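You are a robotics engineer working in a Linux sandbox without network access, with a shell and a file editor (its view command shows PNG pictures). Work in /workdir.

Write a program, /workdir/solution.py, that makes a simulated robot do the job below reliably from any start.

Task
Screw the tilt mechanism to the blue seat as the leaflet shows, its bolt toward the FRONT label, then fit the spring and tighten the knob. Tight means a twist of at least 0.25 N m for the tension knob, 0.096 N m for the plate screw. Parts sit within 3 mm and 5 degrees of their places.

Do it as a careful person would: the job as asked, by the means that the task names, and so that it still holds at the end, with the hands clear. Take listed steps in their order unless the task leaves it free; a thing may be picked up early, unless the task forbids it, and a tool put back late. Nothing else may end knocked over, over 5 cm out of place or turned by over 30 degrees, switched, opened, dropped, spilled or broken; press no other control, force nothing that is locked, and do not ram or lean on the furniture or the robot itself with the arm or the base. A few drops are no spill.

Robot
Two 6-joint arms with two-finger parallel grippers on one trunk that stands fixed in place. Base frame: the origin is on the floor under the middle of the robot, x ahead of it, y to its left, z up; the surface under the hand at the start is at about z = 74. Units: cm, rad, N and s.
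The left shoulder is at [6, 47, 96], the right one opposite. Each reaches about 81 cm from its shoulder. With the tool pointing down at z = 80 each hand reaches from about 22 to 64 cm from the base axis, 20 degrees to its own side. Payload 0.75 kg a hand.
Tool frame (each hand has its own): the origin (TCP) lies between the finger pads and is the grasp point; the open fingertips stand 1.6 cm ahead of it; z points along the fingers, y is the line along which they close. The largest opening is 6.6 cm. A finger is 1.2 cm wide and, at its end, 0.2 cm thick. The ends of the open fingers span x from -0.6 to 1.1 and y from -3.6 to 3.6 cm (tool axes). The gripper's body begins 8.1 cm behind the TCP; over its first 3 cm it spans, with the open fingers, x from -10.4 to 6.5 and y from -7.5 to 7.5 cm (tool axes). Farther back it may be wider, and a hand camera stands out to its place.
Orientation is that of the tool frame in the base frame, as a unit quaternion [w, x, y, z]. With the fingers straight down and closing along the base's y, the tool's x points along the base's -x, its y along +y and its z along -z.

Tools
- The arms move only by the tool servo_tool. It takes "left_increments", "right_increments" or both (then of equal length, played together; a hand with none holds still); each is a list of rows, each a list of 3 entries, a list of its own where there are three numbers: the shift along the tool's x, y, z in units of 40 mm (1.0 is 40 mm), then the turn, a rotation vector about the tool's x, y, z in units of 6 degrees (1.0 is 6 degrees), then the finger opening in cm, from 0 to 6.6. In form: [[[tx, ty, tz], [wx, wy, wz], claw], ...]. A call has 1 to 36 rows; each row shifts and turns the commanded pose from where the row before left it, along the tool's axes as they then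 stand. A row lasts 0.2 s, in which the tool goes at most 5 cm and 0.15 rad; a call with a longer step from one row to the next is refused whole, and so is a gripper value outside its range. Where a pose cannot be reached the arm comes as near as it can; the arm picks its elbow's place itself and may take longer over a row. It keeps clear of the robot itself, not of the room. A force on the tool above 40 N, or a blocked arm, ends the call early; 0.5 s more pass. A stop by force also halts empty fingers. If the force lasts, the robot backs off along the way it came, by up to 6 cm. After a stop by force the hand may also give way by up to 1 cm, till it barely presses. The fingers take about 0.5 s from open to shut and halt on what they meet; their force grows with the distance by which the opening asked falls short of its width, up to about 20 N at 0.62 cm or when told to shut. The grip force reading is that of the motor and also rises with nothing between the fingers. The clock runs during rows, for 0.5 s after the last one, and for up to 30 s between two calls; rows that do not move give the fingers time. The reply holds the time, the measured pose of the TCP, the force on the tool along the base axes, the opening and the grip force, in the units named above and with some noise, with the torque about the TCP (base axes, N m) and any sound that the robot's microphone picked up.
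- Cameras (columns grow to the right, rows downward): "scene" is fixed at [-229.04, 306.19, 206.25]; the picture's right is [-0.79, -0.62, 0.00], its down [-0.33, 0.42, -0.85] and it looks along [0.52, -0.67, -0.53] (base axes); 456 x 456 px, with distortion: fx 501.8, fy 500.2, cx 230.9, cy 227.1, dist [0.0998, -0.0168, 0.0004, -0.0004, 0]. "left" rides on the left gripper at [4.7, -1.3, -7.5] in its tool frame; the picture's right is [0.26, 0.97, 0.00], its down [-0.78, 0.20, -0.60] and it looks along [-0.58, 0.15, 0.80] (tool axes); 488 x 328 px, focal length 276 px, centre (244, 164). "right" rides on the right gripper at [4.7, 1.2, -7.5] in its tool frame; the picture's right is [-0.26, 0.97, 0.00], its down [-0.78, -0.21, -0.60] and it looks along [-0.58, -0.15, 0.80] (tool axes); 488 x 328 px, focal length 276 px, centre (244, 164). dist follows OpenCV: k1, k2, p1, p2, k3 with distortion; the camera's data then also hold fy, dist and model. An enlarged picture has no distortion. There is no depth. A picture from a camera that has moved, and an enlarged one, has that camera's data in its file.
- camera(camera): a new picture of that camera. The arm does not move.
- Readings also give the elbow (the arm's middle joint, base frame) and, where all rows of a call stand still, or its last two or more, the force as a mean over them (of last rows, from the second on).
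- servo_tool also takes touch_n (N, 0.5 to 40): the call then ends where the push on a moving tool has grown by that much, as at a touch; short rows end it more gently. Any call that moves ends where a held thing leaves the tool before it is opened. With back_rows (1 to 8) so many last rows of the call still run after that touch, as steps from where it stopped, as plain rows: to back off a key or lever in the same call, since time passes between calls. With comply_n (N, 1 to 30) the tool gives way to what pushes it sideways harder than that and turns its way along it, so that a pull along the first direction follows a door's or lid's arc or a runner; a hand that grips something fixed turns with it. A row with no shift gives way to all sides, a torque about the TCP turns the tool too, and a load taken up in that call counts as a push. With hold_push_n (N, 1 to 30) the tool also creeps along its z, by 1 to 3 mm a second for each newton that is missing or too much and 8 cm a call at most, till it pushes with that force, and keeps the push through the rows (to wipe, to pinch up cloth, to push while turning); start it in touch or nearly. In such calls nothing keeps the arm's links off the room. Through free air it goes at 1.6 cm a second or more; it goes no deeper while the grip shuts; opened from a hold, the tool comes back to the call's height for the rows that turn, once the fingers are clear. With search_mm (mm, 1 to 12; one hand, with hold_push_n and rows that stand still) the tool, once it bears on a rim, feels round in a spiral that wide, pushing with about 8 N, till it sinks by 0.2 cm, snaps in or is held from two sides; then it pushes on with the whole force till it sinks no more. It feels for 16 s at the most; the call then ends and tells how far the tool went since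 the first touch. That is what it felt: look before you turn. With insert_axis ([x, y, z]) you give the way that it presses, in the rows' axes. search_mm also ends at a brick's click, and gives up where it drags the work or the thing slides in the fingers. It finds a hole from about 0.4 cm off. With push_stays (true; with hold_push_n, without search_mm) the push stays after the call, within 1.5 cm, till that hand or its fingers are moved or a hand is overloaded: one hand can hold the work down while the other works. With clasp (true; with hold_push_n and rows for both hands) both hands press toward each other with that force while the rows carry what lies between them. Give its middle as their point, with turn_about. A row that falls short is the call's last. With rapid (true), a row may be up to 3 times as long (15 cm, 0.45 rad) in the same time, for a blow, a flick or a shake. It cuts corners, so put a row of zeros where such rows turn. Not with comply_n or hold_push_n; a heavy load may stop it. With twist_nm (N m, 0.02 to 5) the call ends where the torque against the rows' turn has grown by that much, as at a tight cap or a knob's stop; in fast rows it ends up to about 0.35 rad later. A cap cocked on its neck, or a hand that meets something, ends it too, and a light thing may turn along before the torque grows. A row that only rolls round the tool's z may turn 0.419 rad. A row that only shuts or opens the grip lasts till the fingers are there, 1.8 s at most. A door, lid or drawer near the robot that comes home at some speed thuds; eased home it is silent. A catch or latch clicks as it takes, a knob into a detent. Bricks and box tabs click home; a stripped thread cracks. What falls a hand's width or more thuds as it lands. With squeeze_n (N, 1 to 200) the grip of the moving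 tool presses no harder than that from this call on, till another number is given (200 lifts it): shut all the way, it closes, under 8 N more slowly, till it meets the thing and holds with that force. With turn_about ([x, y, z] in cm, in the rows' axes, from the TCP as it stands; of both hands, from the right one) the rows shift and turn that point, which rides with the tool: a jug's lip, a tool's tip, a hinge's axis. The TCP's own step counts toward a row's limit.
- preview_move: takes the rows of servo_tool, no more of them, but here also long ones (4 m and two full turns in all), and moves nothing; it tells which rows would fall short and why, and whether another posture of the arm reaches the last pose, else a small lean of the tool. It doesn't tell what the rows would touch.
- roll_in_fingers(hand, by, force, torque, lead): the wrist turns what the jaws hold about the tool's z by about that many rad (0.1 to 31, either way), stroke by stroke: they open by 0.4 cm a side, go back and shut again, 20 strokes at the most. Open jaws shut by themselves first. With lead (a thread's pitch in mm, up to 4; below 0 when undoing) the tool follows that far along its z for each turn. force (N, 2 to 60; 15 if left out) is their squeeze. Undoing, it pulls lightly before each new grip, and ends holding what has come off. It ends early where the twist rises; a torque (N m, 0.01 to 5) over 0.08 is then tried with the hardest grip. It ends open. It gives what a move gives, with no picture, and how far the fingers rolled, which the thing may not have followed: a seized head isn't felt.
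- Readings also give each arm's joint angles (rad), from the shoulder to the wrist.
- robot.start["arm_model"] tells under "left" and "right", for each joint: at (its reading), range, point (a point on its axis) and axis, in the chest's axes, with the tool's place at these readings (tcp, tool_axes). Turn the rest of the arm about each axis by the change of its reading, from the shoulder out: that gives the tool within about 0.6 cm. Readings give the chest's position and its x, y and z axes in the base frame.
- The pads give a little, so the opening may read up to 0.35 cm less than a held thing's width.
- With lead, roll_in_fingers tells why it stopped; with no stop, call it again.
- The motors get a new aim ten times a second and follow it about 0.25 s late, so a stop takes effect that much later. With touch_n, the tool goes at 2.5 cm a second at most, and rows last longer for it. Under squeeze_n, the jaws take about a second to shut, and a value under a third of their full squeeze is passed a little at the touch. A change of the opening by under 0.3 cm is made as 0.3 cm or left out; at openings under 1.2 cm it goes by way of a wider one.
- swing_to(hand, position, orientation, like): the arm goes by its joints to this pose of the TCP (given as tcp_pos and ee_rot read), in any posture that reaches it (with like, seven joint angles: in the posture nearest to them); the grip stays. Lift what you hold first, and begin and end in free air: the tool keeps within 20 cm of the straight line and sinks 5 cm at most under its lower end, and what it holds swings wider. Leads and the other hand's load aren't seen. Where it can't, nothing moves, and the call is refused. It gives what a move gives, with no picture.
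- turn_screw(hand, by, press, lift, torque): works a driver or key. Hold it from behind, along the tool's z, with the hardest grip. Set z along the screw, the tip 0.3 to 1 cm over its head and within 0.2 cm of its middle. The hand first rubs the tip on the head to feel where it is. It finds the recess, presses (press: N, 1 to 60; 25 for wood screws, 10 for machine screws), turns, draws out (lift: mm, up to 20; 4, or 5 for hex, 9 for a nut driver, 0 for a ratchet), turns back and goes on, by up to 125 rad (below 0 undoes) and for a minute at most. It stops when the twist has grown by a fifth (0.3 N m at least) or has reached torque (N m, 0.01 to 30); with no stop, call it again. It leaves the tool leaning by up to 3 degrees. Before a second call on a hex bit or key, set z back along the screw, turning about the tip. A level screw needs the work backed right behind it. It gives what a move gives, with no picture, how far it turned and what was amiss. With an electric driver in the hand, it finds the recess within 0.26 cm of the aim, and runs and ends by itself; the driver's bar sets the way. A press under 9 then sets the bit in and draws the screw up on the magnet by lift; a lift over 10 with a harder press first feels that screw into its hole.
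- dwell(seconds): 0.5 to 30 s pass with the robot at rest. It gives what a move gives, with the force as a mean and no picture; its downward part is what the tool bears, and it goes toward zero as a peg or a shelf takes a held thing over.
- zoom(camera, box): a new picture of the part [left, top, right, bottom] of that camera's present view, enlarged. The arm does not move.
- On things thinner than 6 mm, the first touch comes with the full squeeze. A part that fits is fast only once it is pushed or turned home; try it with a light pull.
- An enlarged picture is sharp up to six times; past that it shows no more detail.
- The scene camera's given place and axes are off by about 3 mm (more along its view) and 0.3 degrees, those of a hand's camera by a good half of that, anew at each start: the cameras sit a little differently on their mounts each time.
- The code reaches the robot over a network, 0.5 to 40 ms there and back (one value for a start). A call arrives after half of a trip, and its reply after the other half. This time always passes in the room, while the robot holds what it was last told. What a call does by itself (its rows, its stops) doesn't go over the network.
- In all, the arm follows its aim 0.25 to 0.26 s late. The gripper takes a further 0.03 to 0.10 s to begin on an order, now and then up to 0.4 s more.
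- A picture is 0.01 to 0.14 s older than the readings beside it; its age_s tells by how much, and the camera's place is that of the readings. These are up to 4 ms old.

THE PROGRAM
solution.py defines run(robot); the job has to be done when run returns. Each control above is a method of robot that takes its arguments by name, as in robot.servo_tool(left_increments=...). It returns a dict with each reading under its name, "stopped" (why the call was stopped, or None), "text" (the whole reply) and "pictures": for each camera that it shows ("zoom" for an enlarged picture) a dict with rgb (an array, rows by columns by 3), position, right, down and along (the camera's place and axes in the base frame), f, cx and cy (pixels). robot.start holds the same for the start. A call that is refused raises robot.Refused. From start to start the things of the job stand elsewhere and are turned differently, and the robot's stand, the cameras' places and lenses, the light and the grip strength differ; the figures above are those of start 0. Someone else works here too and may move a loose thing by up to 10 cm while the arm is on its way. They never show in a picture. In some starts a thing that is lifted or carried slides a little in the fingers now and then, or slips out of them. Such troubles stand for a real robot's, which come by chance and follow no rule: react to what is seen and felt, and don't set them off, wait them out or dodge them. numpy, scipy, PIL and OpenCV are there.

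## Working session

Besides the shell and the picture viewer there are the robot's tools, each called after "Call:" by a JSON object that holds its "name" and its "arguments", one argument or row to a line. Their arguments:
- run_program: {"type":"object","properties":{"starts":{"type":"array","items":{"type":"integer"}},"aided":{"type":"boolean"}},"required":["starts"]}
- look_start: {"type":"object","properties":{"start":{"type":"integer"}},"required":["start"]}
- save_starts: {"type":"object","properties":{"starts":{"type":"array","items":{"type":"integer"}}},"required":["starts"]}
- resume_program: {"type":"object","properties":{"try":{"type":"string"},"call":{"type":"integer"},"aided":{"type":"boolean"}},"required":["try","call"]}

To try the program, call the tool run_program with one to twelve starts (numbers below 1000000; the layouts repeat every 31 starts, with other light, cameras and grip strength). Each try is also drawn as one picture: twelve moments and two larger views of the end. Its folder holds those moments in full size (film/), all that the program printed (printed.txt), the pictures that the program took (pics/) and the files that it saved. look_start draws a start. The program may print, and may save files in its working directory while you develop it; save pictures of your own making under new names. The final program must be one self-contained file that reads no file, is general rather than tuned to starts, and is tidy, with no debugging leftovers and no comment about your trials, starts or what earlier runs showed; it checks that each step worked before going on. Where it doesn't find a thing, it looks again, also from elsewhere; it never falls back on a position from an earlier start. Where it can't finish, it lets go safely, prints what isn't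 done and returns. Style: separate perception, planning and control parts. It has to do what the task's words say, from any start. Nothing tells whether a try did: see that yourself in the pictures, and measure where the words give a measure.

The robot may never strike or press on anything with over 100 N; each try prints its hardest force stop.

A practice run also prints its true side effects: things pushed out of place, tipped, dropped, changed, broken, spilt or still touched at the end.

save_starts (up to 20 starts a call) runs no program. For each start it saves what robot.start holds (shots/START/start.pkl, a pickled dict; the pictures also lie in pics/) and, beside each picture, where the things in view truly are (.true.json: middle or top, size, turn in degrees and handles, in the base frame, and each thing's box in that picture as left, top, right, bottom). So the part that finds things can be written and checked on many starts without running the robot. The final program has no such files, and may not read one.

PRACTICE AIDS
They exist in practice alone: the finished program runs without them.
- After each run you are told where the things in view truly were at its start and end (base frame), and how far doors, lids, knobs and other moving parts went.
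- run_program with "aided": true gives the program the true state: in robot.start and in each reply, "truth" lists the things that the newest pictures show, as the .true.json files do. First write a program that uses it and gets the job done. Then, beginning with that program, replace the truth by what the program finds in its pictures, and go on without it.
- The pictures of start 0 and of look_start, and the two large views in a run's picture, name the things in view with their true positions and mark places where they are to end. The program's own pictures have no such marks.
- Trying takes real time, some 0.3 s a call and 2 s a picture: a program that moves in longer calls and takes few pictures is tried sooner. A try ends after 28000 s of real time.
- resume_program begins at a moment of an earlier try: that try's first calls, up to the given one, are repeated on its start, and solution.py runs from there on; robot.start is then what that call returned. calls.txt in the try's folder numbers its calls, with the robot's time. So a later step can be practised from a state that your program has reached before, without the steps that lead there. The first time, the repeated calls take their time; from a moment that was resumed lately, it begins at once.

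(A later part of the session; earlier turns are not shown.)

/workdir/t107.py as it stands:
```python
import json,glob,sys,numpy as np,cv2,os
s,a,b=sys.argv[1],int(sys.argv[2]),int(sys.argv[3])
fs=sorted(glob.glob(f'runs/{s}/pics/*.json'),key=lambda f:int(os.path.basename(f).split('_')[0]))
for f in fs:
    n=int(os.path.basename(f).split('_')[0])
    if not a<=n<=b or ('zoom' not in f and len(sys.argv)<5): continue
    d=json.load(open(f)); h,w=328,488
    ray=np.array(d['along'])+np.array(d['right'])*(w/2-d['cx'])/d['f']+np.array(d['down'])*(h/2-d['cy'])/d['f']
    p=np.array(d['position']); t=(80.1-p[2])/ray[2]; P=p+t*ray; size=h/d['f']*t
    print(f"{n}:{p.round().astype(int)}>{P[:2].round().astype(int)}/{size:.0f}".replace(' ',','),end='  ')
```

```bash
cd /workdir && sed -n '1,/def drive(self/p' src/64_driver.py
```

```text
class DriverStep:
    """Drives the screws home with the electric driver, and puts that back."""

    LOW, APART = 14.3, 4.2   # how high the driver is gripped, and how far apart two hands grip it
    REACH = 72.0             # how far from its shoulder a hand drives screws
    EMPTY = 2.0              # a bit that sinks so far has met no screw

    def __init__(self, bench):
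        self.bench = bench
        self.salvage = Salvage(bench)
        self.hand = None
        self.grip = self.home = None
        self.driven = [False] * 4
        self.reversed = False

    def stands(self):
        """Whether the driver is seen in either hole of the tool block; its place is noted then."""
        bench = self.bench
        block = bench.places[ToolBlock]
        ends = [block, block @ Pose(R=rot_z(math.pi))]
        tops = np.array([end(ToolBlock.HOLE + Driver.LENGTH * UP) for end in ends])
        bench.obstacles[Driver.NAME] = [Box(*ToolBlock.TOOLS, block)]
        views = [bench.right.picture()
                 for _ in bench.watch(bench.right, tops, (14, 24), (0, deg(50)), 2, 3, [Driver.NAME])]
        for end in ends if views else ():
            pose = locate(views, Driver, end(ToolBlock.HOLE), 2.0)
            dbg('driver', pose and (pose.p - end(ToolBlock.HOLE), wrap(pose.yaw - end.yaw, math.pi / 2)))
            if pose is not None:
                bench.note(ToolBlock, end)
                bench.note(Driver, Pose(pose.p, rot_z(end.yaw + wrap(pose.yaw - end.yaw, math.pi / 2))))
                bench.lost = None
                return True
        return False

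    def plan_take(self):
        """The grip, the driver's pose that it turns it to, and the posture before it."""
        hand, place, options = self.bench.right, self.bench.places[Driver], []
        for face, twist in itertools.product(range(4), (0, 7, -7, 14, -14)):
            grip, turned = Driver.grip(self.LOW, face), place @ Pose(R=rot_z(deg(twist)))
            goal = turned @ grip
            for strain, q, before in hand.planner.stands(goal, goal.R[:, 2], 6.0, [Driver.NAME]):
                lift = hand.planner.line(q, goal.shifted(8.5 * UP))
                if lift is not None:
                    options.append((max(strain, hand.planner.strain(lift[-1])) + abs(twist) / 14, grip, turned, before))
        if not options:
            raise Failure("no grip reaches the electric screwdriver")
        return min(options, key=lambda option: option[0])[1:]

    def grasp(self, hand, place, grip, before):
        """Grips the driver where it stands or is held out; tells if the fingers have it."""
        goal = place @ grip
        way = goal.R[:, 2]
        hand.grip(Hand.OPEN)
        hand.travel(before)
        hand.slide(goal.shifted(-1.2 * way))
        hand.approach(goal, way=way, within=0.08, tries=3)
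        held = abs(hand.grip(0.0) - Driver.WIDTH) < 0.2
        dbg('gap', hand.gap, hand.q, hand.pose.p - goal.p)
        if not held:
            hand.planner.shun(hand.q)
            hand.withdraw()
        return held

    def note_hold(self, hand, pose):
        self.hand, self.grip = hand, pose.inverse() @ hand.pose
        hand.hold(Driver.SPHERES, pose, Driver.WEIGHT, pivots=True)

    @property
    def pose(self):
        return self.hand.pose @ self.grip.inverse()

    def look(self):
        """Sees how the driver now sits in the hand; gives the enlarged picture of its bit."""
        hand = self.hand
        pose = find_held_driver(hand.picture(), self.pose)
        if pose is None and abs(hand.gap - Driver.WIDTH) > 0.5:
            raise Dropped("the electric screwdriver is no longer in the hand")
        pose = pose or self.pose
        view = hand.picture(pose.p, 4.5)
        pose = find_bit(view, pose)
        dbg('look', (self.pose.inverse() @ pose).p, np.degrees(log_rot((self.pose.inverse() @ pose).R)))
        self.note_hold(hand, pose)
        return view

    def take_standing(self):
        bench, hand = self.bench, self.bench.right
        grip, place, before = self.plan_take()
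        bench.make_room(hand, before)
        if self.grasp(hand, place, grip, before):
            self.home = self.home or bench.places[ToolBlock].inverse() @ bench.places[Driver]
            del bench.obstacles[Driver.NAME]
            self.note_hold(hand, place)
            for height in np.linspace(0.5, 9.0, 8):
                hand.move(hand.posture((place @ self.grip).shifted(height * UP), swivel=True))
            dbg('lifted', self.pose.p - place.p, self.pose.R[:, 2], hand.q, hand.body.overloaded(hand.q))

    def plan_retrieval(self, place):
        """For the lying driver: a hand, its pose, the posture before that and the grip once it has shut; or None."""
        options, heights = [], (17.2,) if self.reversed else (self.LOW, 16.0, 18.5)
        for hand, face, height, roll in itertools.product(
                (self.bench.right, self.bench.left), range(4), heights, (0, 15, -15, 30, -30)):
            grip = Driver.grip(height, face)
            pose, cost = place @ Pose(R=rot_z(deg(roll))) @ grip, abs(roll) / 15 + (height - self.LOW) / 4
            options += [(cost + take.cost, hand, take.pose, take.before, grip)
                        for take in hand.planner.reaches(Driver, place, pose, Hand.OPEN, 6.0, True)]
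        return min(options, key=lambda option: option[0])[1:] if options else None

    def take_fallen(self):
        """Picks the fallen driver up; if it lies badly for that, it is only laid out anew."""
        bench = self.bench
        place = self.salvage.find(Driver, bench.lost)
        bench.lost, place = place(middle_of(Driver)), orient_driver(self.salvage.views, place)
        if place is None:
            return
        self.reversed |= bool(place.R[2, 1] > 0.7)   # it has landed on the bar's red end
        plan = self.plan_retrieval(place)
        if plan is None:
            bench.lost = self.salvage.lay_out(Driver, place, self.plan_retrieval)
            return
        hand, pose, before, grip = plan
        dbg('retrieve', hand.name, place(16.6 * UP), place.R[:, 2], place.R[:, 1], pose.R[:, 2], grip.p)
        bench.make_room(hand, before)
        if self.grasp(hand, Pose(), pose, before):
            del bench.obstacles[Driver.NAME]
            bench.lost = None
            self.note_hold(hand, hand.pose @ grip.inverse())
            hand.rise(0.5, 1.5, 3.0, 6.0)
            self.look()

    def take(self):
        """Takes the driver from its hole, or from wherever it has fallen."""
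        bench = self.bench
        for _ in range(5):
            block = bench.places[ToolBlock].p
            if (bench.lost is None or norm((bench.lost - block)[:2]) < 10) and self.stands():
                self.take_standing()
            elif bench.lost is None:
                bench.find(bench.right, ToolBlock, [block], 12)
            else:
                self.take_fallen()
            if self.hand is not None:
                return
        raise Failure("the electric screwdriver could not be gripped")

    def stand(self, hand, grip, point, yaws=None):
        """The best way to hold the driver upright on a point: (strain, its pose, the posture over it), or None."""
        if yaws is None:
            heading = hand.arm.bearing(point) - math.atan2(grip.R[1, 2], grip.R[0, 2])
            yaws = [heading + side * deg(turn) for turn in (8, 16, 26, 40, 60, 85) for side in (-1, 1)]
        options = []
        for place in (Pose(point, rot_z(yaw)) for yaw in yaws):
            for strain, _, over in hand.planner.stands(place @ grip, -UP, 3.0, ["other arm"]):
                options.append((strain + hand.planner.distance(over, hand.q) / 150, strain, place, over))
        return min(options, key=lambda option: option[0])[1:] if options else None

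    def hover(self, place, height):
        """Brings the tip true to a height over a place."""
        hand, goal = self.hand, (place @ self.grip).shifted(height * UP)
        if hand.pose.p[2] > goal.p[2] + 1:
            hand.step(goal.shifted(0.3 * UP))
        hand.approach(goal, hand.pivot, tries=5)

    def press(self, place):
        """Sets the bit on a head and follows it down. Gives how far it sank, and whether the clutch clicked."""
        hand, link = self.hand, self.bench.link
        clicks, depths = link.clicks, []
        hand.advance((place @ self.grip).shifted(-0.15 * UP))
        while link.clicks == clicks and (len(depths) < 7 or depths[-1] - depths[-5] > 0.06) and len(depths) < 40:
            depths.append(place.p[2] - self.pose.p[2])
            if depths[-1] > self.EMPTY:
                break
            hand.advance((place @ self.grip).shifted(-(depths[-1] + 0.05) * UP), hand.pivot, min(2 * len(depths), 7))
            hand.rest()
            dbg('    press', self.pose.p - place.p, link.clicks - clicks)
        sunk = place.p[2] - self.pose.p[2]
        self.draw_out()
        return sunk, link.clicks > clicks

    def draw_out(self):
        """Lifts the bit from the head, after turning back within its play so that it does not bind."""
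        hand, seated = self.hand, self.pose
        for twist in (3, 6, 0, 9):
            hand.relax()
            hand.move(hand.posture(seated @ Pose(R=rot_z(deg(twist))) @ self.grip))
            hand.rise(0.3, 0.7)
            dbg('    out', twist, self.pose.p - seated.p, self.pose.yaw - seated.yaw)
            if self.pose.p[2] > seated.p[2] + 0.4:
                return hand.rise(1.0, 3.2)
        raise Failure("the bit sticks in a screw")

    def drive(self, k):
```

```bash
cd /workdir && cat > t108.py <<'E'
import sys,glob,cv2,numpy as np
ims=[]
for a in sys.argv[2:]:
    s,ns=a.split(':')
    for n in ns.split(','):
        f=glob.glob(f'runs/{s}/pics/{int(n):03d}_*.png')[0]; im=cv2.resize(cv2.imread(f),(342,230),interpolation=cv2.INTER_AREA); im=(255*(im/255.)**0.7).astype('u1')
        cv2.putText(im,f"{s[-3:]}:{n}",(2,14),0,0.5,(0,255,255),1); ims.append(im)
c=int(sys.argv[1])
while len(ims)%c: ims.append(0*ims[0])
cv2.imwrite('m1.png',np.vstack([np.hstack(ims[i:i+c]) for i in range(0,len(ims),c)]))
E
python t108.py 4 113_start220:775,805,888,891,970,991,1078,1081 113_start249:987,1020,1102,1109,1182,1207,1289,1292; sed -n 775,812p runs/113_start220/calls.txt | awk '{printf "%s:%s ",$1,substr($4,1,5)}'; echo; sed -n 987,1027p runs/113_start249/calls.txt | awk '{printf "%s:%s ",$1,substr($4,1,5)}'; echo;  sed -n 1182,1213p runs/113_start249/calls.txt | awk '{printf "%s:%s ",$1,substr($4,1,5)}'
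```

```text
775:swing 776:swing 777:dwell 778:camer 779:zoom 780:swing 781:servo 782:servo 783:servo 784:swing 785:swing 786:dwell 787:camer 788:swing 789:dwell 790:camer 791:swing 792:dwell 793:zoom 794:swing 795:dwell 796:zoom 797:swing 798:dwell 799:zoom 800:swing 801:dwell 802:zoom 803:swing 804:swing 805:dwell 806:zoom 807:swing 808:swing 809:dwell 810:zoom 811:swing 812:swing 
987:swing 988:swing 989:swing 990:swing 991:dwell 992:camer 993:zoom 994:swing 995:servo 996:servo 997:servo 998:swing 999:swing 1000:dwell 1001:camer 1002:swing 1003:swing 1004:dwell 1005:camer 1006:swing 1007:dwell 1008:zoom 1009:swing 1010:dwell 1011:zoom 1012:swing 1013:swing 1014:dwell 1015:zoom 1016:swing 1017:dwell 1018:zoom 1019:swing 1020:swing 1021:dwell 1022:zoom 1023:swing 1024:swing 1025:dwell 1026:zoom 1027:swing 
1182:servo 1183:swing 1184:swing 1185:swing 1186:dwell 1187:camer 1188:swing 1189:swing 1190:dwell 1191:camer 1192:swing 1193:dwell 1194:zoom 1195:swing 1196:dwell 1197:zoom 1198:swing 1199:swing 1200:dwell 1201:zoom 1202:swing 1203:dwell 1204:zoom 1205:swing 1206:dwell 1207:zoom 1208:swing 1209:swing 1210:dwell 1211:zoom 1212:swing 1213:dwell 
```

View /workdir/m1.png

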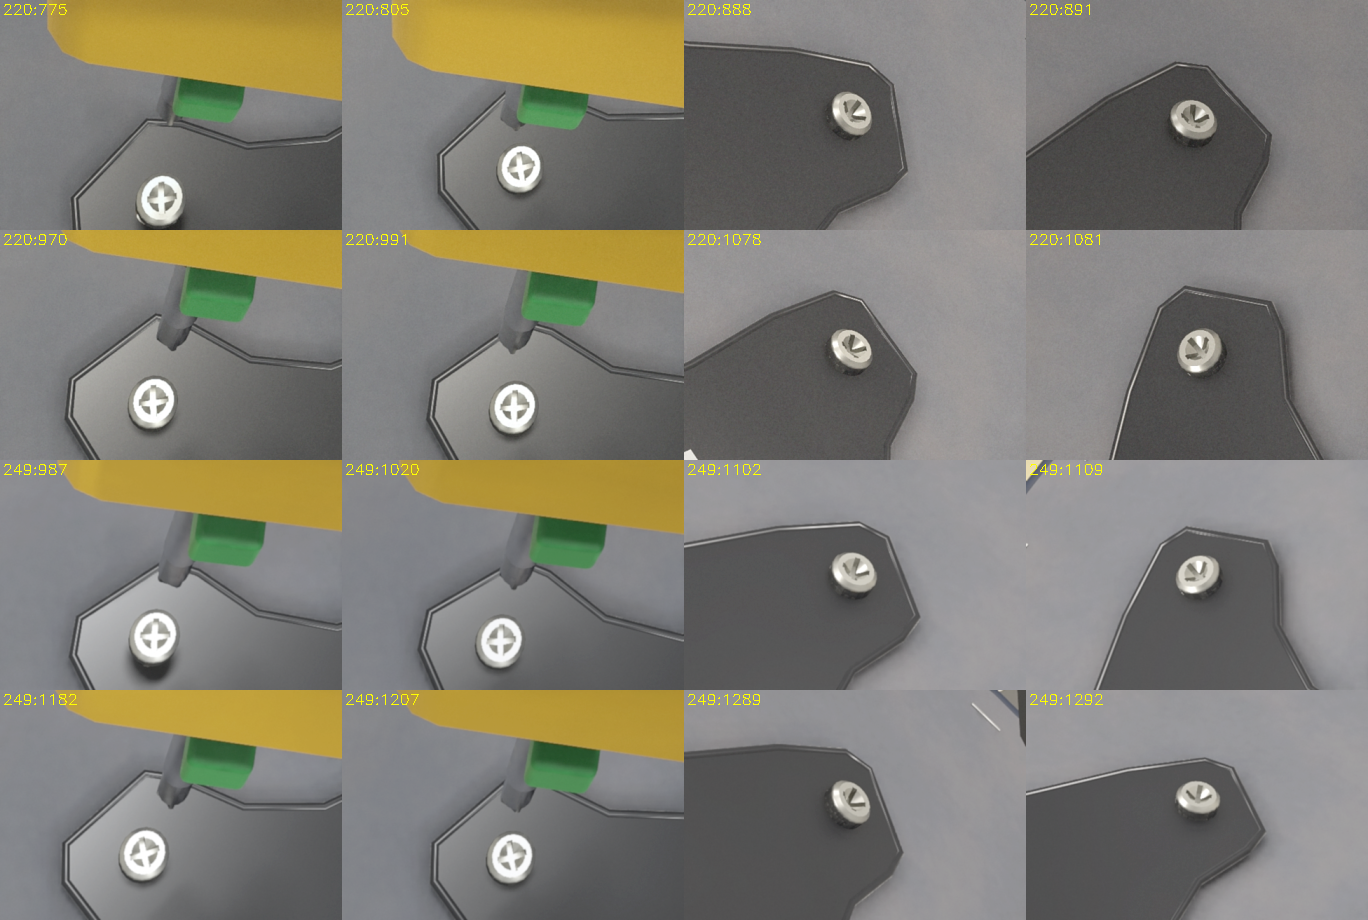

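```bash
cd /workdir && grep -n "def find_head_level" -A14 src/30_perception.py; grep -n "def watch" -A36 src/60_task.py; python t107.py 113_start249 1297 1700 | sed 's/\[,*/[/g; s/,,*/,/g'; echo; awk 'NR>1210{printf "%s ",substr($4,1,2)}' runs/113_start249/calls.txt | sed 's/sw /w/g; s/se /S/g; s/dw /d/g; s/zo /Z/g; s/ca /C/g'; grep -h "level" runs/1[01][0-9]_start*/o.txt | awk '{print $NF}' | tr -d ']' | sort | uniq -c
```

```text
80:def find_head_level(views, spot):
81-    """The level of a screw head's top at or above a spot, by pictures from several sides; None if none shows."""
82-    score, pose = max((search(views, Screw.ON_PLATE, spot + z * UP, 0.5, 0.03)[0] for z in np.arange(-0.2, 1.0, 0.1)),
83-                      key=lambda fit: fit[0])
84-    dbg('      level %.2f' % score, pose.p - spot)
85-    return pose.p[2] if score > 0.55 else None
86-
87-
88-def find_bolt(view, centre, half):
89-    """The middle of the bolt's end; None if it does not show."""
90-    score, pose = search([view], Mechanism.BOLT_END, centre, half, 0.02)[0]
91-    dbg('      bolt %.2f' % score, pose.p - centre)
92-    return pose.p if score > 0.45 else None
93-
94-
90:    def watch(self, hand, points, distance, slant, times=1, views=4, ignore=()):
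91-        """Goes from vantage to vantage until each point has been shown so many times; yields at each."""
92-        points, ignore = points.reshape(-1, 3), self.UNSEEN + tuple(ignore)
93-        if hand.opening < Hand.OPEN and not len(hand.body.load):
94-            hand.grip(Hand.OPEN)
95-        postures = [q for k in hand.planner.random.integers(len(points), size=6) for q in hand.planner.vantages(
96-            (points[k] + points.mean(0)) / 2, distance, slant, 10)]
97-        shown = np.array([hand.planner.in_sight(q, points, ignore) for q in postures]).reshape(-1, len(points))
98-        wanted, eyes = np.full(len(points), times), []
99-        for _ in range(views):
100-            gains = (shown * (wanted > 0)).mean(1) / max((wanted > 0).mean(), 0.2)
101-            for i, q in enumerate(postures):
102-                sight = unit(hand.arm.camera(q).p - points.mean(0))
103-                likeness = max((max(0.0, 1 - norm(sight - eye) / 0.6) for eye in eyes), default=0.0)
104-                effort = hand.planner.distance(q, hand.q) / 500 + 0.5 * (hand.body.moment(q)[0] > Body.EASY)
105-                gains[i] *= (1 - 0.7 * likeness) / (1 + effort)
106-            if not postures or gains.max() < 0.1:
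107-                return
108-            best = int(gains.argmax())
109-            if hand.visit(postures[best]):
110-                eyes.append(unit(hand.arm.camera(hand.q).p - points.mean(0)))
111-                wanted -= shown[best]
112-                yield
113-            shown[best] = False
114-
115-    # ---- loose things
116-
117-    def note(self, kind, pose):
118-        self.places[kind] = pose
119-        self.obstacles[kind.NAME] = [Box(low, high, pose) for low, high in kind.BOXES]
120-
121-    def survey(self, hand, centre, half, ignore=()):
122-        """Pictures that together show a square of the table or the seat."""
123-        region = centre + grid(np.linspace(-1, 1, 9), np.linspace(-1, 1, 9)) * np.r_[np.ones(2) * half, 0] + UP
124-        return [hand.picture() for _ in self.watch(hand, region, (30, 44), (0, deg(40)), 2, 7, ignore)]
125-
126-    def find(self, hand, kind, centres, half):
1302:[60,-3,107]>[61,2]/5  1358:[50,-6,107]>[64,3]/13  1361:[62,-15,111]>[59,8]/12  1364:[45,8,107]>[64,-3]/11  1413:[57,-8,107]>[64,6]/15  1416:[53,2,110]>[64,-2]/13  1419:[65,-14,106]>[57,13]/16  1664:[53,-6,106]>[65,4]/14  1667:[66,-16,109]>[56,11]/14  1672:[50,7,114]>[66,1]/12  1675:[56,-1,111]>[66,3]/14  1679:[42,1,105]>[73,3]/14  1683:[51,-13,105]>[67,7]/14  
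ZwdZwdZwdZwwdZwdZwwdZwwwwdZwwdCwwwdCSwwwdCSwwwwwSSwwwwSSwwwwwwwwwwwwwwwwwwwSSSwwdZwdZwdZwwdCwdCSwwwdCSwwwwwSSwwwwSSSwwwwwwwwwwwwwwwSSwdZwdZwdZSwwwwwwwwwSSSSwSSSSSwSSSSSwSSSSSwSSSSSwSSSSSwSSSSSwSSSSSwSSSSSwSSSSSwSSSSSwSSSSSwSSSSSwSSSSSwSSSSSwSSSSSwSSSSSwSSSSSwSSSSSwSSSSSwSSSSSwSSSSSwSSSSSwSSSSSwSSSSSwSSSSSwSSSSSwSSSSSwSSSSSwSSSSSwSSSSSwSSSSSwSSSSSwSSSSSwSSSSSwSSSSSwSSSSSwwwwwwdZwdZwwwdZwdZwwdZwwdZwwwwdCwwdCwwdCwwwwwdZwdZwwdZSwwwwwwwwSSSwSSSSwSSSwwdZwdZwwwdZwwwwwww    180 
     20 0.
      8 0.1
      2 knob_level
      2 stopped:
```

```bash
cd /workdir && for s in 112_start218 112_start215 112_start205 112_start188 112_start211 111_start184; do echo == $s; grep "stroke " runs/$s/o.txt | cut -c1-200; grep " part " runs/$s/o.txt | awk '{printf "%s ",$NF}' | cut -c1-260; grep "knob \|FOLLOW" runs/$s/o.txt | tail -3 | cut -c1-120; done; grep -n "def stroke" -A14 src/40_planning.py; grep -n "def relax" -A10 src/50_control.py; grep -n "def follow" -A26 src/50_control.py
```

```text
== 112_start218
#1465 stroke right 13 [ 0.554  1.135  0.52   0.838  0.855 -0.981] [ 0.829  1.13   0.528 -0.717  0.848  1.06 ] [ 0.265  0.775 -0.574]
5.17 5.2 5.2 5.2 5.19 5.2 5.19 5.19 5.19 5.17 5.17 5.17 5.17 5.17 5.17 5.17 5.17 5.17 5.17 5.17 5.17 5.17 5.17 5.17 5.17 5.17 5.17 5.17 5.17 5.17 5.17 5.17 5.17 5.17 5.15 5.17 5.17 5.29 
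#1464       knob 0.54 [0.016 0.    0.055]
#1465 checkpoint knob call 1465 t 1539.0 cpu 98
#1717       knob 0.46 [0.341 0.362 0.023]
== 112_start215
#1055 stroke right 13 [ 0.617  0.988  0.823  0.832  0.717 -1.181] [ 0.902  0.99   0.82  -0.948  0.721  1.174] [ 0.244  0.782 -0.574]
5.17 5.15 5.18 5.17 5.17 5.18 5.17 5.17 5.17 5.15 5.17 5.17 5.17 5.17 5.17 5.17 5.17 5.17 5.17 5.17 5.17 5.17 5.17 5.17 5.17 5.17 5.17 5.18 5.17 5.17 5.17 5.17 5.17 5.17 5.17 5.17 5.15 5.02 
#1054       knob 0.49 [-0.014  0.012  0.027]
#1055 checkpoint knob call 1055 t 1125.1 cpu 73
#1266       knob 0.59 [-0.225 -0.198 -0.005]
== 112_start205
#1141 stroke right 13 [ 0.561  0.916  0.958  0.997  0.686 -1.277] [ 0.853  0.914  0.96  -0.926  0.681  1.265] [ 0.265  0.775 -0.574]
5.18 5.18 5.18 5.18 5.18 5.18 5.18 5.18 5.18 5.18 5.18 5.18 5.18 5.18 5.18 5.18 5.18 5.18 5.18 5.18 5.18 5.18 5.18 5.18 5.18 5.18 5.18 5.18 5.18 5.18 5.18 5.18 5.18 5.18 5.18 5.18 5.18 5.29 
#1140       knob 0.46 [-0.043  0.003  0.024]
#1141 checkpoint knob call 1141 t 1222.6 cpu 77
#1352       knob 0.61 [0.177 0.153 0.011]
== 112_start188
#1230 stroke left 25 [ 0.775  0.778  0.968 -0.306  1.231  1.172] [ 0.559  0.779  0.966  0.362  1.234 -1.297] [ 0.318  0.125 -0.94 ]
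5.22 5.22 5.18 5.18 5.18 5.18 5.18 5.18 5.18 5.18 5.18 5.18 5.18 5.18 5.18 5.18 5.18 5.18 5.18 5.18 5.18 5.18 5.18 5.18 5.18 5.18 5.18 5.18 5.18 5.18 5.18 5.18 5.18 5.18 5.18 5.18 5.18 5.33 
#1229       knob 0.50 [-0.06   0.001  0.04 ]
#1230 checkpoint knob call 1230 t 1352.5 cpu 102
#1384       knob 0.59 [-0.025 -0.017  0.031]
== 112_start211
#1794 stroke right 13 [ 0.57   0.802  1.118  0.749  0.688 -1.204] [ 0.847  0.805  1.116 -0.889  0.696  1.148] [ 0.266  0.694 -0.669]
5.21 5.21 5.19 5.19 5.19 5.19 5.19 5.19 5.19 5.19 5.19 5.19 5.19 5.19 5.19 5.19 5.19 5.19 5.19 5.19 5.19 5.19 5.19 5.19 5.19 5.19 5.19 5.19 5.19 5.19 5.19 5.19 5.19 5.19 5.19 5.19 5.19 5.21 
#1793       knob 0.57 [-0.013  0.021  0.024]
#1794 checkpoint knob call 1794 t 1861.5 cpu 204
#2006       knob 0.74 [-0.103 -0.072 -0.048]
== 111_start184
#3165 stroke right 13 [ 0.653  1.075  0.651  0.76   0.771 -1.086] [ 0.931  1.077  0.647 -0.876  0.775  1.071] [ 0.218  0.79  -0.574]
5.18 5.21 5.18 5.18 5.18 5.18 5.15 5.18 5.18 5.18 5.18 5.18 5.18 5.18 5.15 5.21 5.18 5.18 5.18 5.21 5.21 5.18 5.21 5.21 5.21 5.21 5.21 5.21 5.21 5.18 5.18 5.18 5.18 5.18 5.18 5.15 5.18 
#3164       knob 0.44 [-0.041 -0.045  0.022]
#3165 checkpoint knob call 3165 t 3282.8 cpu 329
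#3370       knob 0.60 [-0.132 -0.021 -0.007]
324:    def stroke(self, point, ignore=()):
325-        """Postures 5 degrees apart for the longest clockwise turn of the tool about the vertical through a point."""
326-        best, bearing = (0.0, []), self.arm.bearing(point)
327-        for lean in (0, 20, 30, 40, 48, 55, 62):
328-            run = []
329-            for azimuth in range(160, -161, -5):
330-                pose = Pose(point, leaning(bearing + deg(azimuth), deg(lean)))
331-                found = [q for q in self.arm.postures(pose, 0.08) if q[4] > 0.15 and q[2] > 0.5
332-                         and self.clearance([q], ignore)[0] > 1.2 and self.line(q, pose.shifted(5.5 * UP))]
333-                run = run + found if run and found and np.abs(found[0] - run[-1]).max() < 0.5 else found
334-                best = max(best, (len(run) * (1 - lean / 250), run), key=lambda option: option[0])
335-        return best[1]
336-
337-    def stands(self, pose, way, back, ignore=(), margin=0.5):
338-        """How the hand can come up to a pose along a way: (strain, posture, posture back cm before) for each."""
291:    def relax(self):
292-        """Stops pushing on whatever the hand touches."""
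293-        self.aim(self.q + self.offset(self.q, np.zeros(6)))
294-
295-    def hold(self, spheres, frame, weight=0.0, pivots=False):
296-        """Notes that the hand holds a thing that lies at a frame, and if it may pivot about that frame's origin."""
297-        self.pivot = self.pose.inverse()(frame.p) if pivots else None
298-        spheres = np.array(spheres, float)
299-        self.body.load = np.c_[(self.pose.inverse() @ frame)(spheres[:, :3]), spheres[:, 3]]
300-        self.body.weight = weight
301-
163:    def follow(self, path, pace=0.12, **options):
164-        """Goes smoothly through close-set postures, the first being the present one."""
165-        commands = [b + self.offset(b, np.clip((b - a) / 0.002, -1, 1)) for a, b in zip(path, path[1:])]
166-        self.lead([self.command] + commands, pace, **options)
167-
168-    def route(self, goal, ignore):
169-        """A free path to a posture, and if it keeps the hand's tilt: it should with a load, must with a heavy one."""
170-        steady, heavy = len(self.body.load) > 0, self.body.weight > 5
171-        path = self.planner.route(self.q, goal, steady, ignore, 2000 if heavy else 120 if steady else 500)
172-        if path is None and steady and not heavy:
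173-            steady, path = False, self.planner.route(self.q, goal, False, ignore, 3000)
174-        if path is None:
175-            raise NoPath(f"no free path for the {self.name} hand")
176-        dbg('travel', steady, [self.arm.tool(q).p.round() for q in path]) if len(self.body.load) else 0
177-        return path, steady
178-
179-    def swing(self, path):
180-        """Goes along a path by straight joint moves; tells if the shoulder kept up."""
181-        for a, b in zip(path, path[1:]):
182-            for q in self.planner.strides(a, b):
183-                self.move(q)
184-                if self.q[1] > q[1] + 0.035:
185-                    dbg('SHOULDER', self.q, q, self.body.moment(self.q))
186-                    self.body.weaken(self.q)
187-                    self.relax()
188-                    return False
189-        return True
```

```bash
cd /workdir && grep -n "def nearer" -A6 src/60_task.py; grep -n "nearer(" src/*.py | cut -c1-170; ls runs/113_start249/pics | sed -n '/^1[0-1][0-9][0-9]_/p' | grep png | tr '\n' ' '; grep -n "def search(" -A34 src/20_vision.py; grep -n "^class Mechanism" -A34 src/25_parts.py; grep -n "def find_knob_on_bolt" -A10 src/30_perception.py
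```

```text
32:    def nearer(self, point):
33-        return min((self.right, self.left), key=lambda hand: norm(point - hand.arm.shoulder) - 12 * hand.arm.side)
34-
35-    def after_drop(self):
36-        """Notes where a hand has lost its load, and takes that hand up."""
37-        hand = max((self.left, self.right), key=lambda hand: len(hand.body.load))
38-        self.lost = hand.pose.p
src/60_task.py:32:    def nearer(self, point):
src/61_salvage.py:32:        hand, spots = bench.nearer(spot), []
src/61_salvage.py:121:            frame = Pose(spot, rot_z(bench.nearer(spot).arm.bearing(spot) + deg(turn)))
src/63_screws.py:140:                self.heads[k] = self.standing(bench.nearer(spot), k)
src/64_driver.py:318:        hand = self.bench.nearer(spot)
src/65_bolt.py:63:            looker = bench.nearer(bench.places[kind].p)
1019_left.png 1020_zoom.png 1025_left.png 1026_zoom.png 1044_right.png 1045_zoom.png 1046_zoom.png 1053_right.png 1054_zoom.png 1062_right.png 1066_right.png 1069_zoom.png 1072_zoom.png 1076_zoom.png 1080_zoom.png 1084_zoom.png 1088_zoom.png 1091_zoom.png 1095_zoom.png 1099_zoom.png 1102_zoom.png 1106_zoom.png 1109_zoom.png 1121_left.png 1125_left.png 1130_left.png 1136_right.png 1139_right.png 1156_right.png 1157_zoom.png 1161_right.png 1162_zoom.png 1181_left.png 1182_zoom.png 278:def search(views, outlines, centre, half, step, yaws=(0.0,), count=1, needed=0.6):
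279-    """The places within half of a centre where level outlines match the views best: (score, pose) pairs."""
280-    rim = math.ceil(max(np.linalg.norm(o.points[:, :2], axis=1).max() for o in outlines) / step) + 1
281-    feet = [Outline(o.points - abs(o.depth) * UP, o.outward, o.shade) for o in outlines if abs(o.depth) > 1]
282-    outlines, layers = outlines + feet, []
283-    for z, shade, glossy in dict.fromkeys((o.points[0, 2], o.shade, o.glossy) for o in outlines):
284-        plans = [Plan(view, centre + z * UP, half + rim * step, step) for view in views]
285-        own = [o for o in outlines if (o.points[0, 2], o.shade, o.glossy) == (z, shade, glossy)]
286-        maps = [[*facing(*plan.slopes(shade), glossy), plan.seen] for plan in plans]
287-        layers.append((np.vstack([o.points for o in own]), np.vstack([o.outward for o in own]), glossy,
288-                       np.sum(maps, axis=0, dtype=np.float32)))
289-    enough = 1.15 * needed * sum(len(o.points) for o in outlines) * min(len(views), 1.5)
290-    best = turn = None
291-    for yaw in yaws:
292-        sums = 0
293-        for points, outward, glossy, maps in layers:
294-            cells = np.round(points @ rot_z(yaw).T / step).astype(int) + rim
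295-            kernels = np.zeros((3, 2 * rim + 1, 2 * rim + 1), np.float32)
296-            for kernel, values in zip(kernels, [*facing(*(outward @ rot_z(yaw).T).T[:2], glossy), 1.0]):
297-                np.add.at(kernel, (cells[:, 1], cells[:, 0]), values)
298-            sums = sums + np.array([cv2.filter2D(image, -1, kernel)[rim:-rim, rim:-rim]
299-                                    for image, kernel in zip(maps, kernels)])
300-        score = (sums[0] + sums[1]) / np.maximum(sums[2], enough)
301-        turn = np.full(score.shape, yaw) if best is None else np.where(score > best, yaw, turn)
302-        best = score if best is None else np.maximum(best, score)
303-    return peaks(best, turn, centre, step, count, rim)
304-
305-
306-def resting(profile, tilt):
307-    """The pose of a round thing, given by rings (z, radius), that rests at a tilt with its middle over the origin."""
308-    z, radius = np.transpose(profile)
309-    lowest = (z * math.cos(tilt) - radius * math.sin(tilt)).min()
310-    return Pose([-math.sin(tilt) * (z.min() + z.max()) / 2, 0, -lowest], rot_y(tilt))
311-
312-
44:class Mechanism:
45-    """Frame: the middle of the holes, on the plate's underside; x toward the bolt."""
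46-
47-    NAME, STEP, PERIOD, SCORE, SHARE = "tilt mechanism", 0.3, 2 * math.pi, 0.35, 0.35
48-    PLATE, HOLE = 0.28, 0.367
49-    BOLT = np.array([5.5, 0.0, 9.76])
50-    BOLT_END = [Outline.circle([0, 0, 0], 0.3, count=70, glossy=True), Outline.circle([0, 0, -0.2], 0.4, glossy=True)]
51-    RIM = Outline.polygon(mirrored([(11.52, 0.5), (11.65, 3.3), (12.0, 6.0), (12.0, 8.3), (11.5, 8.9), (9.3, 8.9),
52-                                    (8.7, 8.2), (8.05, 6.85), (6.8, 5.6), (4.6, 4.8), (0.5, 4.64)]),
53-                          PLATE, -1, 0.6, depth=-PLATE)
54-    MARKS = [Outline.rectangle((-10.0, -2.3), (-8.0, 2.3), PLATE), Outline.circle([-2.2, 0, 5.08], 1.9, count=32),
55-             Outline.circle([-2.2, 0, 5.08], 1.5, -1, count=32)]
56-    EDGES = [RIM] + MARKS
57-    BOXES = [((-12, -9, 0), (12, 9, 0.3)), ((-4.7, -2.8, 0), (8.2, 2.8, 4.0)), ((-4.1, -1.9, 0), (-0.3, 1.9, 5.1)),
58-             ((5.0, -0.5, 0), (6.0, 0.5, 9.8)), ((-3.4, 0, 0), (-1.6, 13, 3.2)), ((-5.5, 12, 0), (0.5, 19.7, 3.2))]
59-    SPHERES = ([(x, y, 0.6, 0.6) for x in (-11.4, 11.4) for y in (-8.3, -3, 3, 8.3)]
60-               + [(x, 0, 2.5, 2.8) for x in (-3, 2, 6)]
61-               + [(5.5, 0, 9, 0.8), (-2.5, 11, 2.3, 1), (-2.5, 17.5, 2.3, 2.2)])
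62-    WEIGHT, WIDTH = 11.0, 5.57
63-    GRIPS = [Pose([0.3, 0, z], leaning(0, deg(lean))) for z, lean in ((2.3, 0), (2.3, 12), (2.6, 25), (3.0, 38))]
64-    # Places on the housing's walls that a fingertip can push, and the way of the push.
65-    PUSHES = np.array([[(x, -2.8, 3.0), (0, 1, 0)] for x in (-3.9, 0.8, 3.0, 7.4)]
66-                      + [[(x, 2.8, 3.0), (0, -1, 0)] for x in (0.3, 3.0, 7.4)]
67-                      + [[(x, y, 3.0), (way, 0, 0)] for x, way in ((-4.7, 1), (8.2, -1)) for y in (-1.9, 0, 1.9)]
68-                      + [[(x, 2.8 * side, 3.0), unit((way, -side, 0))]
69-                         for x, way in ((-4.7, 1), (8.2, -1)) for side in (-1, 1)])
70-    MIDDLE_OF_WEIGHT, GYRATION = np.array([0.8, 0.6, 0.0]), 8.0
71-
72-
73-class ScrewBlock:
74-    NAME, STEP, PERIOD, SCORE, SHARE = "screw block", 0.25, math.pi, 0.25, 0.4
75-    EDGES = [Outline.rectangle((-7.5, -2.2), (7.5, 2.2), 2.0, shade=redness, depth=2.0)]
76-    HEADS = np.array([[x, 0, 3.15] for x in (-5.25, -1.75, 1.75, 5.25)])
77-    BOXES = [((-7.5, -2.2, 0), (7.5, 2.2, 2.0)), ((-5.8, -0.5, 0), (5.8, 0.5, 3.15))]
78-
102:def find_knob_on_bolt(views, spot):
103-    """The foot of the knob if it sits on the bolt near a spot, else None."""
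104-    if len(views) < 2:
105-        return None
106-    guesses = [Pose(spot), search(views, Knob.EDGES, spot, 1.5, Knob.STEP, needed=0.3)[0][1]]
107-    fits = [fit_outlines(views, Knob.EDGES, guess, 0.6, "xyz", 0.3) for guess in guesses]
108-    pose, share = max(fits, key=lambda fit: fit[1])
109-    dbg('      knob %.2f' % share, pose and pose.p - spot)
110-    return pose.p if share > 0.25 and norm((pose.p - spot)[:2]) < 2.2 else None
111-
112-
```

```bash
cd /workdir && sed -n 125,150p src/63_screws.py; grep -n "def truth" -A8 dev/*.py | head -14; sed -n '/^def run/,$p' dev/e44.py | head -40; grep -n "def picture" -A22 src/50_control.py; grep -n "def grip(self" -A22 src/50_control.py
```

```text
    def put_aside(self, hand, held, grip):
        """Stands the held screw on a free spot of the seat, to be taken anew."""
        places = [Pose(spot - Screw.TIP) for spot in self.bench.seat(Seat.FREE)]
        options = [(place, other) for place in places
                   for other in hand.planner.grips(Screw, place, 3.5, styles=[grip.style])]
        if not options:
            raise Failure("a screw does not go into its hole")
        return self.salvage.set_down(hand, Screw, held, *min(options, key=lambda option: option[1].cost))

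    def fell_in(self):
        """Whether the lost screw is seen to stand in a hole close by; it is noted there then."""
        bench, spot = self.bench, self.bench.lost
        for k in range(4):
            if self.heads[k] is None and norm((self.head_at(k) - spot)[:2]) < 6:
                self.heads[k] = self.standing(bench.nearer(spot), k)
                if self.heads[k] is not None:
                    bench.lost = None
                    return True
        return False

    def retrieve(self, free):
        """Looks for the lost screw in the holes close by, else wherever it lies, and takes it to a free hole."""
        bench, spot = self.bench, self.bench.lost
        slots = bench.places[ScrewBlock](ScrewBlock.HEADS)
        if self.fell_in():
dev/rec.py:27:def truth(o,name): return [t for t in o['truth'] if t['name']==name]
dev/rec.py-28-CAL[4]={'left': [0.01401, -0.00215, -0.00964, -0.04375, -0.00688, -0.02042, -0.00768, -0.11561, -0.05139, 0.00386, 0.00635, 0.0669, 0.04458, 0.06517, -0.00172, 0.00097, 1e-05], 'right': [0.00781, 0.00171, -0.00201, -0.02454, -0.01719, -0.00305, -0.00291, 0.1145, -0.04471, -0.00158, -0.00147, 0.16434, 0.15966, 0.01816, -0.00291, -0.00055, -0.00013]}
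dev/rec.py-29-CAL[8]={'left': [-0.00342, 0.00643, 0.00664, -0.00038, -0.01755, 0.06659, -0.00189, 0.03259, 0.06862, -0.0007, -0.0085, -0.04134, -0.15075, 0.11043, -0.00192, 0.0006, -7e-05], 'right': [-0.00108, 0.00014, 0.00035, 0.01371, -0.02479, 0.0022, -0.00523, -0.03483, -0.03796, 0.00101, -0.00035, 0.22588, 0.05596, -0.46636, 0.00058, 0.00087, 1e-05]}
dev/rec.py-30-def setup(robot,s=4):
dev/rec.py-31-    rb=Rec(robot); link=Link(rb); L,R=Hand(link,'left'),Hand(link,'right')
dev/rec.py-32-    L.arm.calibrate(CAL[s]['left']); R.arm.calibrate(CAL[s]['right'])
dev/rec.py-33-    return rb,link,L,R
dev/rec.py-34-def tr(o,*names):
dev/rec.py-35-    for t in o.get('truth',[]):
--
dev/rec2.py:16:def truth(o,name): return [t for t in o.get('truth',[]) if name in t['name']]
dev/rec2.py-17-def notes(o): return [l[:150] for l in o['text'].split('\n') if not any(l.startswith(k) for k in ('t:','left_','right_','chest','head pan','left joints','right joints','stops so far','stopped in'))]
dev/rec2.py-18-def tr(o,*names):
dev/rec2.py-19-    for t in o.get('truth',[]):
def run(robot): guarded(robot,body)
# emulated slips: SLIP(hand) tells whether this carry is to be dropped
SLIP=lambda hand: False
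RNG=np.random.default_rng(1)
_travel,_play=Hand.travel,Hand.play
def travel(s,goal,ignore=()):
    s.slip_at=None
    if len(s.body.load) and SLIP(s): s.slip_at=RNG.uniform(0.05,0.95)*norm(s.arm.tool(goal).p-s.pose.p); s.slip_from=s.pose.p
    _travel(s,goal,ignore)
    if s.slip_at is not None: s.slip_at=0; s.play([[[0,0,0],[0,0,0],0.0]])
def play(s,rows,**o):
    if getattr(s,'slip_at',None) is None: return _play(s,rows,**o)
    P=s.pose
    for n,r in enumerate(rows):
        P=P@Pose(np.array(r[0])*4,exp_rot(np.array(r[1])*deg(6)))
        if norm(P.p-s.slip_from)>=s.slip_at:
            s.slip_at=None; g=max(s.gap+0.35,1.25); z=[[0,0,0],[0,0,0],g]
            _play(s,rows[:n]+[[r[0],r[1],g] for r in (rows[n:]+[z]*3)[:3]]+[z]*2); s.command=s.q; s.grip(0.0); s.rest(1.0)
            print('SLIPPED at',s.pose.p.round(1),s.gap,[(t['name'][:12],t['centre'],t.get('tilt')) for t in truth(s.link.reading,'') if norm((t['centre']-s.pose.p)[:2])<12 and 'seat' not in t['name'] and 'mech' not in t['name']])
            raise Dropped('emulated')
    return _play(s,rows,**o)
Hand.travel,Hand.play=travel,play
124:    def picture(self, around=None, span=None):
125-        """A picture of this hand's camera; with a point and a span (cm), enlarged to show that much round it."""
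126-        if not self.link.at_rest:
127-            self.rest()
128-        view = View(self.arm, self.q, self.gap)
129-        zoom = 1.0 if around is None else min(6.0, SIZE[1] * view.grain(around) / span)
130-        if zoom < 1.2:
131-            reply = self.link.call("camera", camera=self.name)
132-        else:
133-            corner = np.clip(view.project(around) - SIZE / zoom / 2, 0, SIZE - SIZE / zoom)
134-            reply = self.link.call("zoom", camera=self.name, box=[*corner.tolist(), *(corner + SIZE / zoom).tolist()])
135-        return View(self.arm, self.q, self.gap, next(iter(reply["pictures"].values())), self.planner.other.cover())
136-
137-    # ---- moves
138-
139-    def offset(self, q, sense, point=(0.0, 0.0, 0.0), push=(0.0, 0.0, 0.0)):
140-        """By how much to overshoot a posture when the joints move in a sense and a point of the tool pushes."""
141-        own = self.arm.weight(q)
142-        extra = (self.arm.jacobian(q)[2] * self.body.weight + self.arm.jacobian(q, point)[:3].T @ push)
143-        friction = self.FRICTION + self.GRIND * np.abs(own - extra / 100)
144-        return self.bias - self.SAG * own + extra / self.STIFFNESS + sense * friction
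145-
146-    def move(self, q):
117:    def grip(self, opening, rows=3, **options):
118-        """Opens or shuts the fingers; gives the gap."""
119-        self.opening = opening
120-        self.play([[[0, 0, 0], [0, 0, 0], opening]] * rows, **options)
121-        self.body.opening = self.gap
122-        return self.gap
123-
124-    def picture(self, around=None, span=None):
125-        """A picture of this hand's camera; with a point and a span (cm), enlarged to show that much round it."""
126-        if not self.link.at_rest:
127-            self.rest()
128-        view = View(self.arm, self.q, self.gap)
129-        zoom = 1.0 if around is None else min(6.0, SIZE[1] * view.grain(around) / span)
130-        if zoom < 1.2:
131-            reply = self.link.call("camera", camera=self.name)
132-        else:
133-            corner = np.clip(view.project(around) - SIZE / zoom / 2, 0, SIZE - SIZE / zoom)
134-            reply = self.link.call("zoom", camera=self.name, box=[*corner.tolist(), *(corner + SIZE / zoom).tolist()])
135-        return View(self.arm, self.q, self.gap, next(iter(reply["pictures"].values())), self.planner.other.cover())
136-
137-    # ---- moves
138-
139-    def offset(self, q, sense, point=(0.0, 0.0, 0.0), push=(0.0, 0.0, 0.0)):
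```

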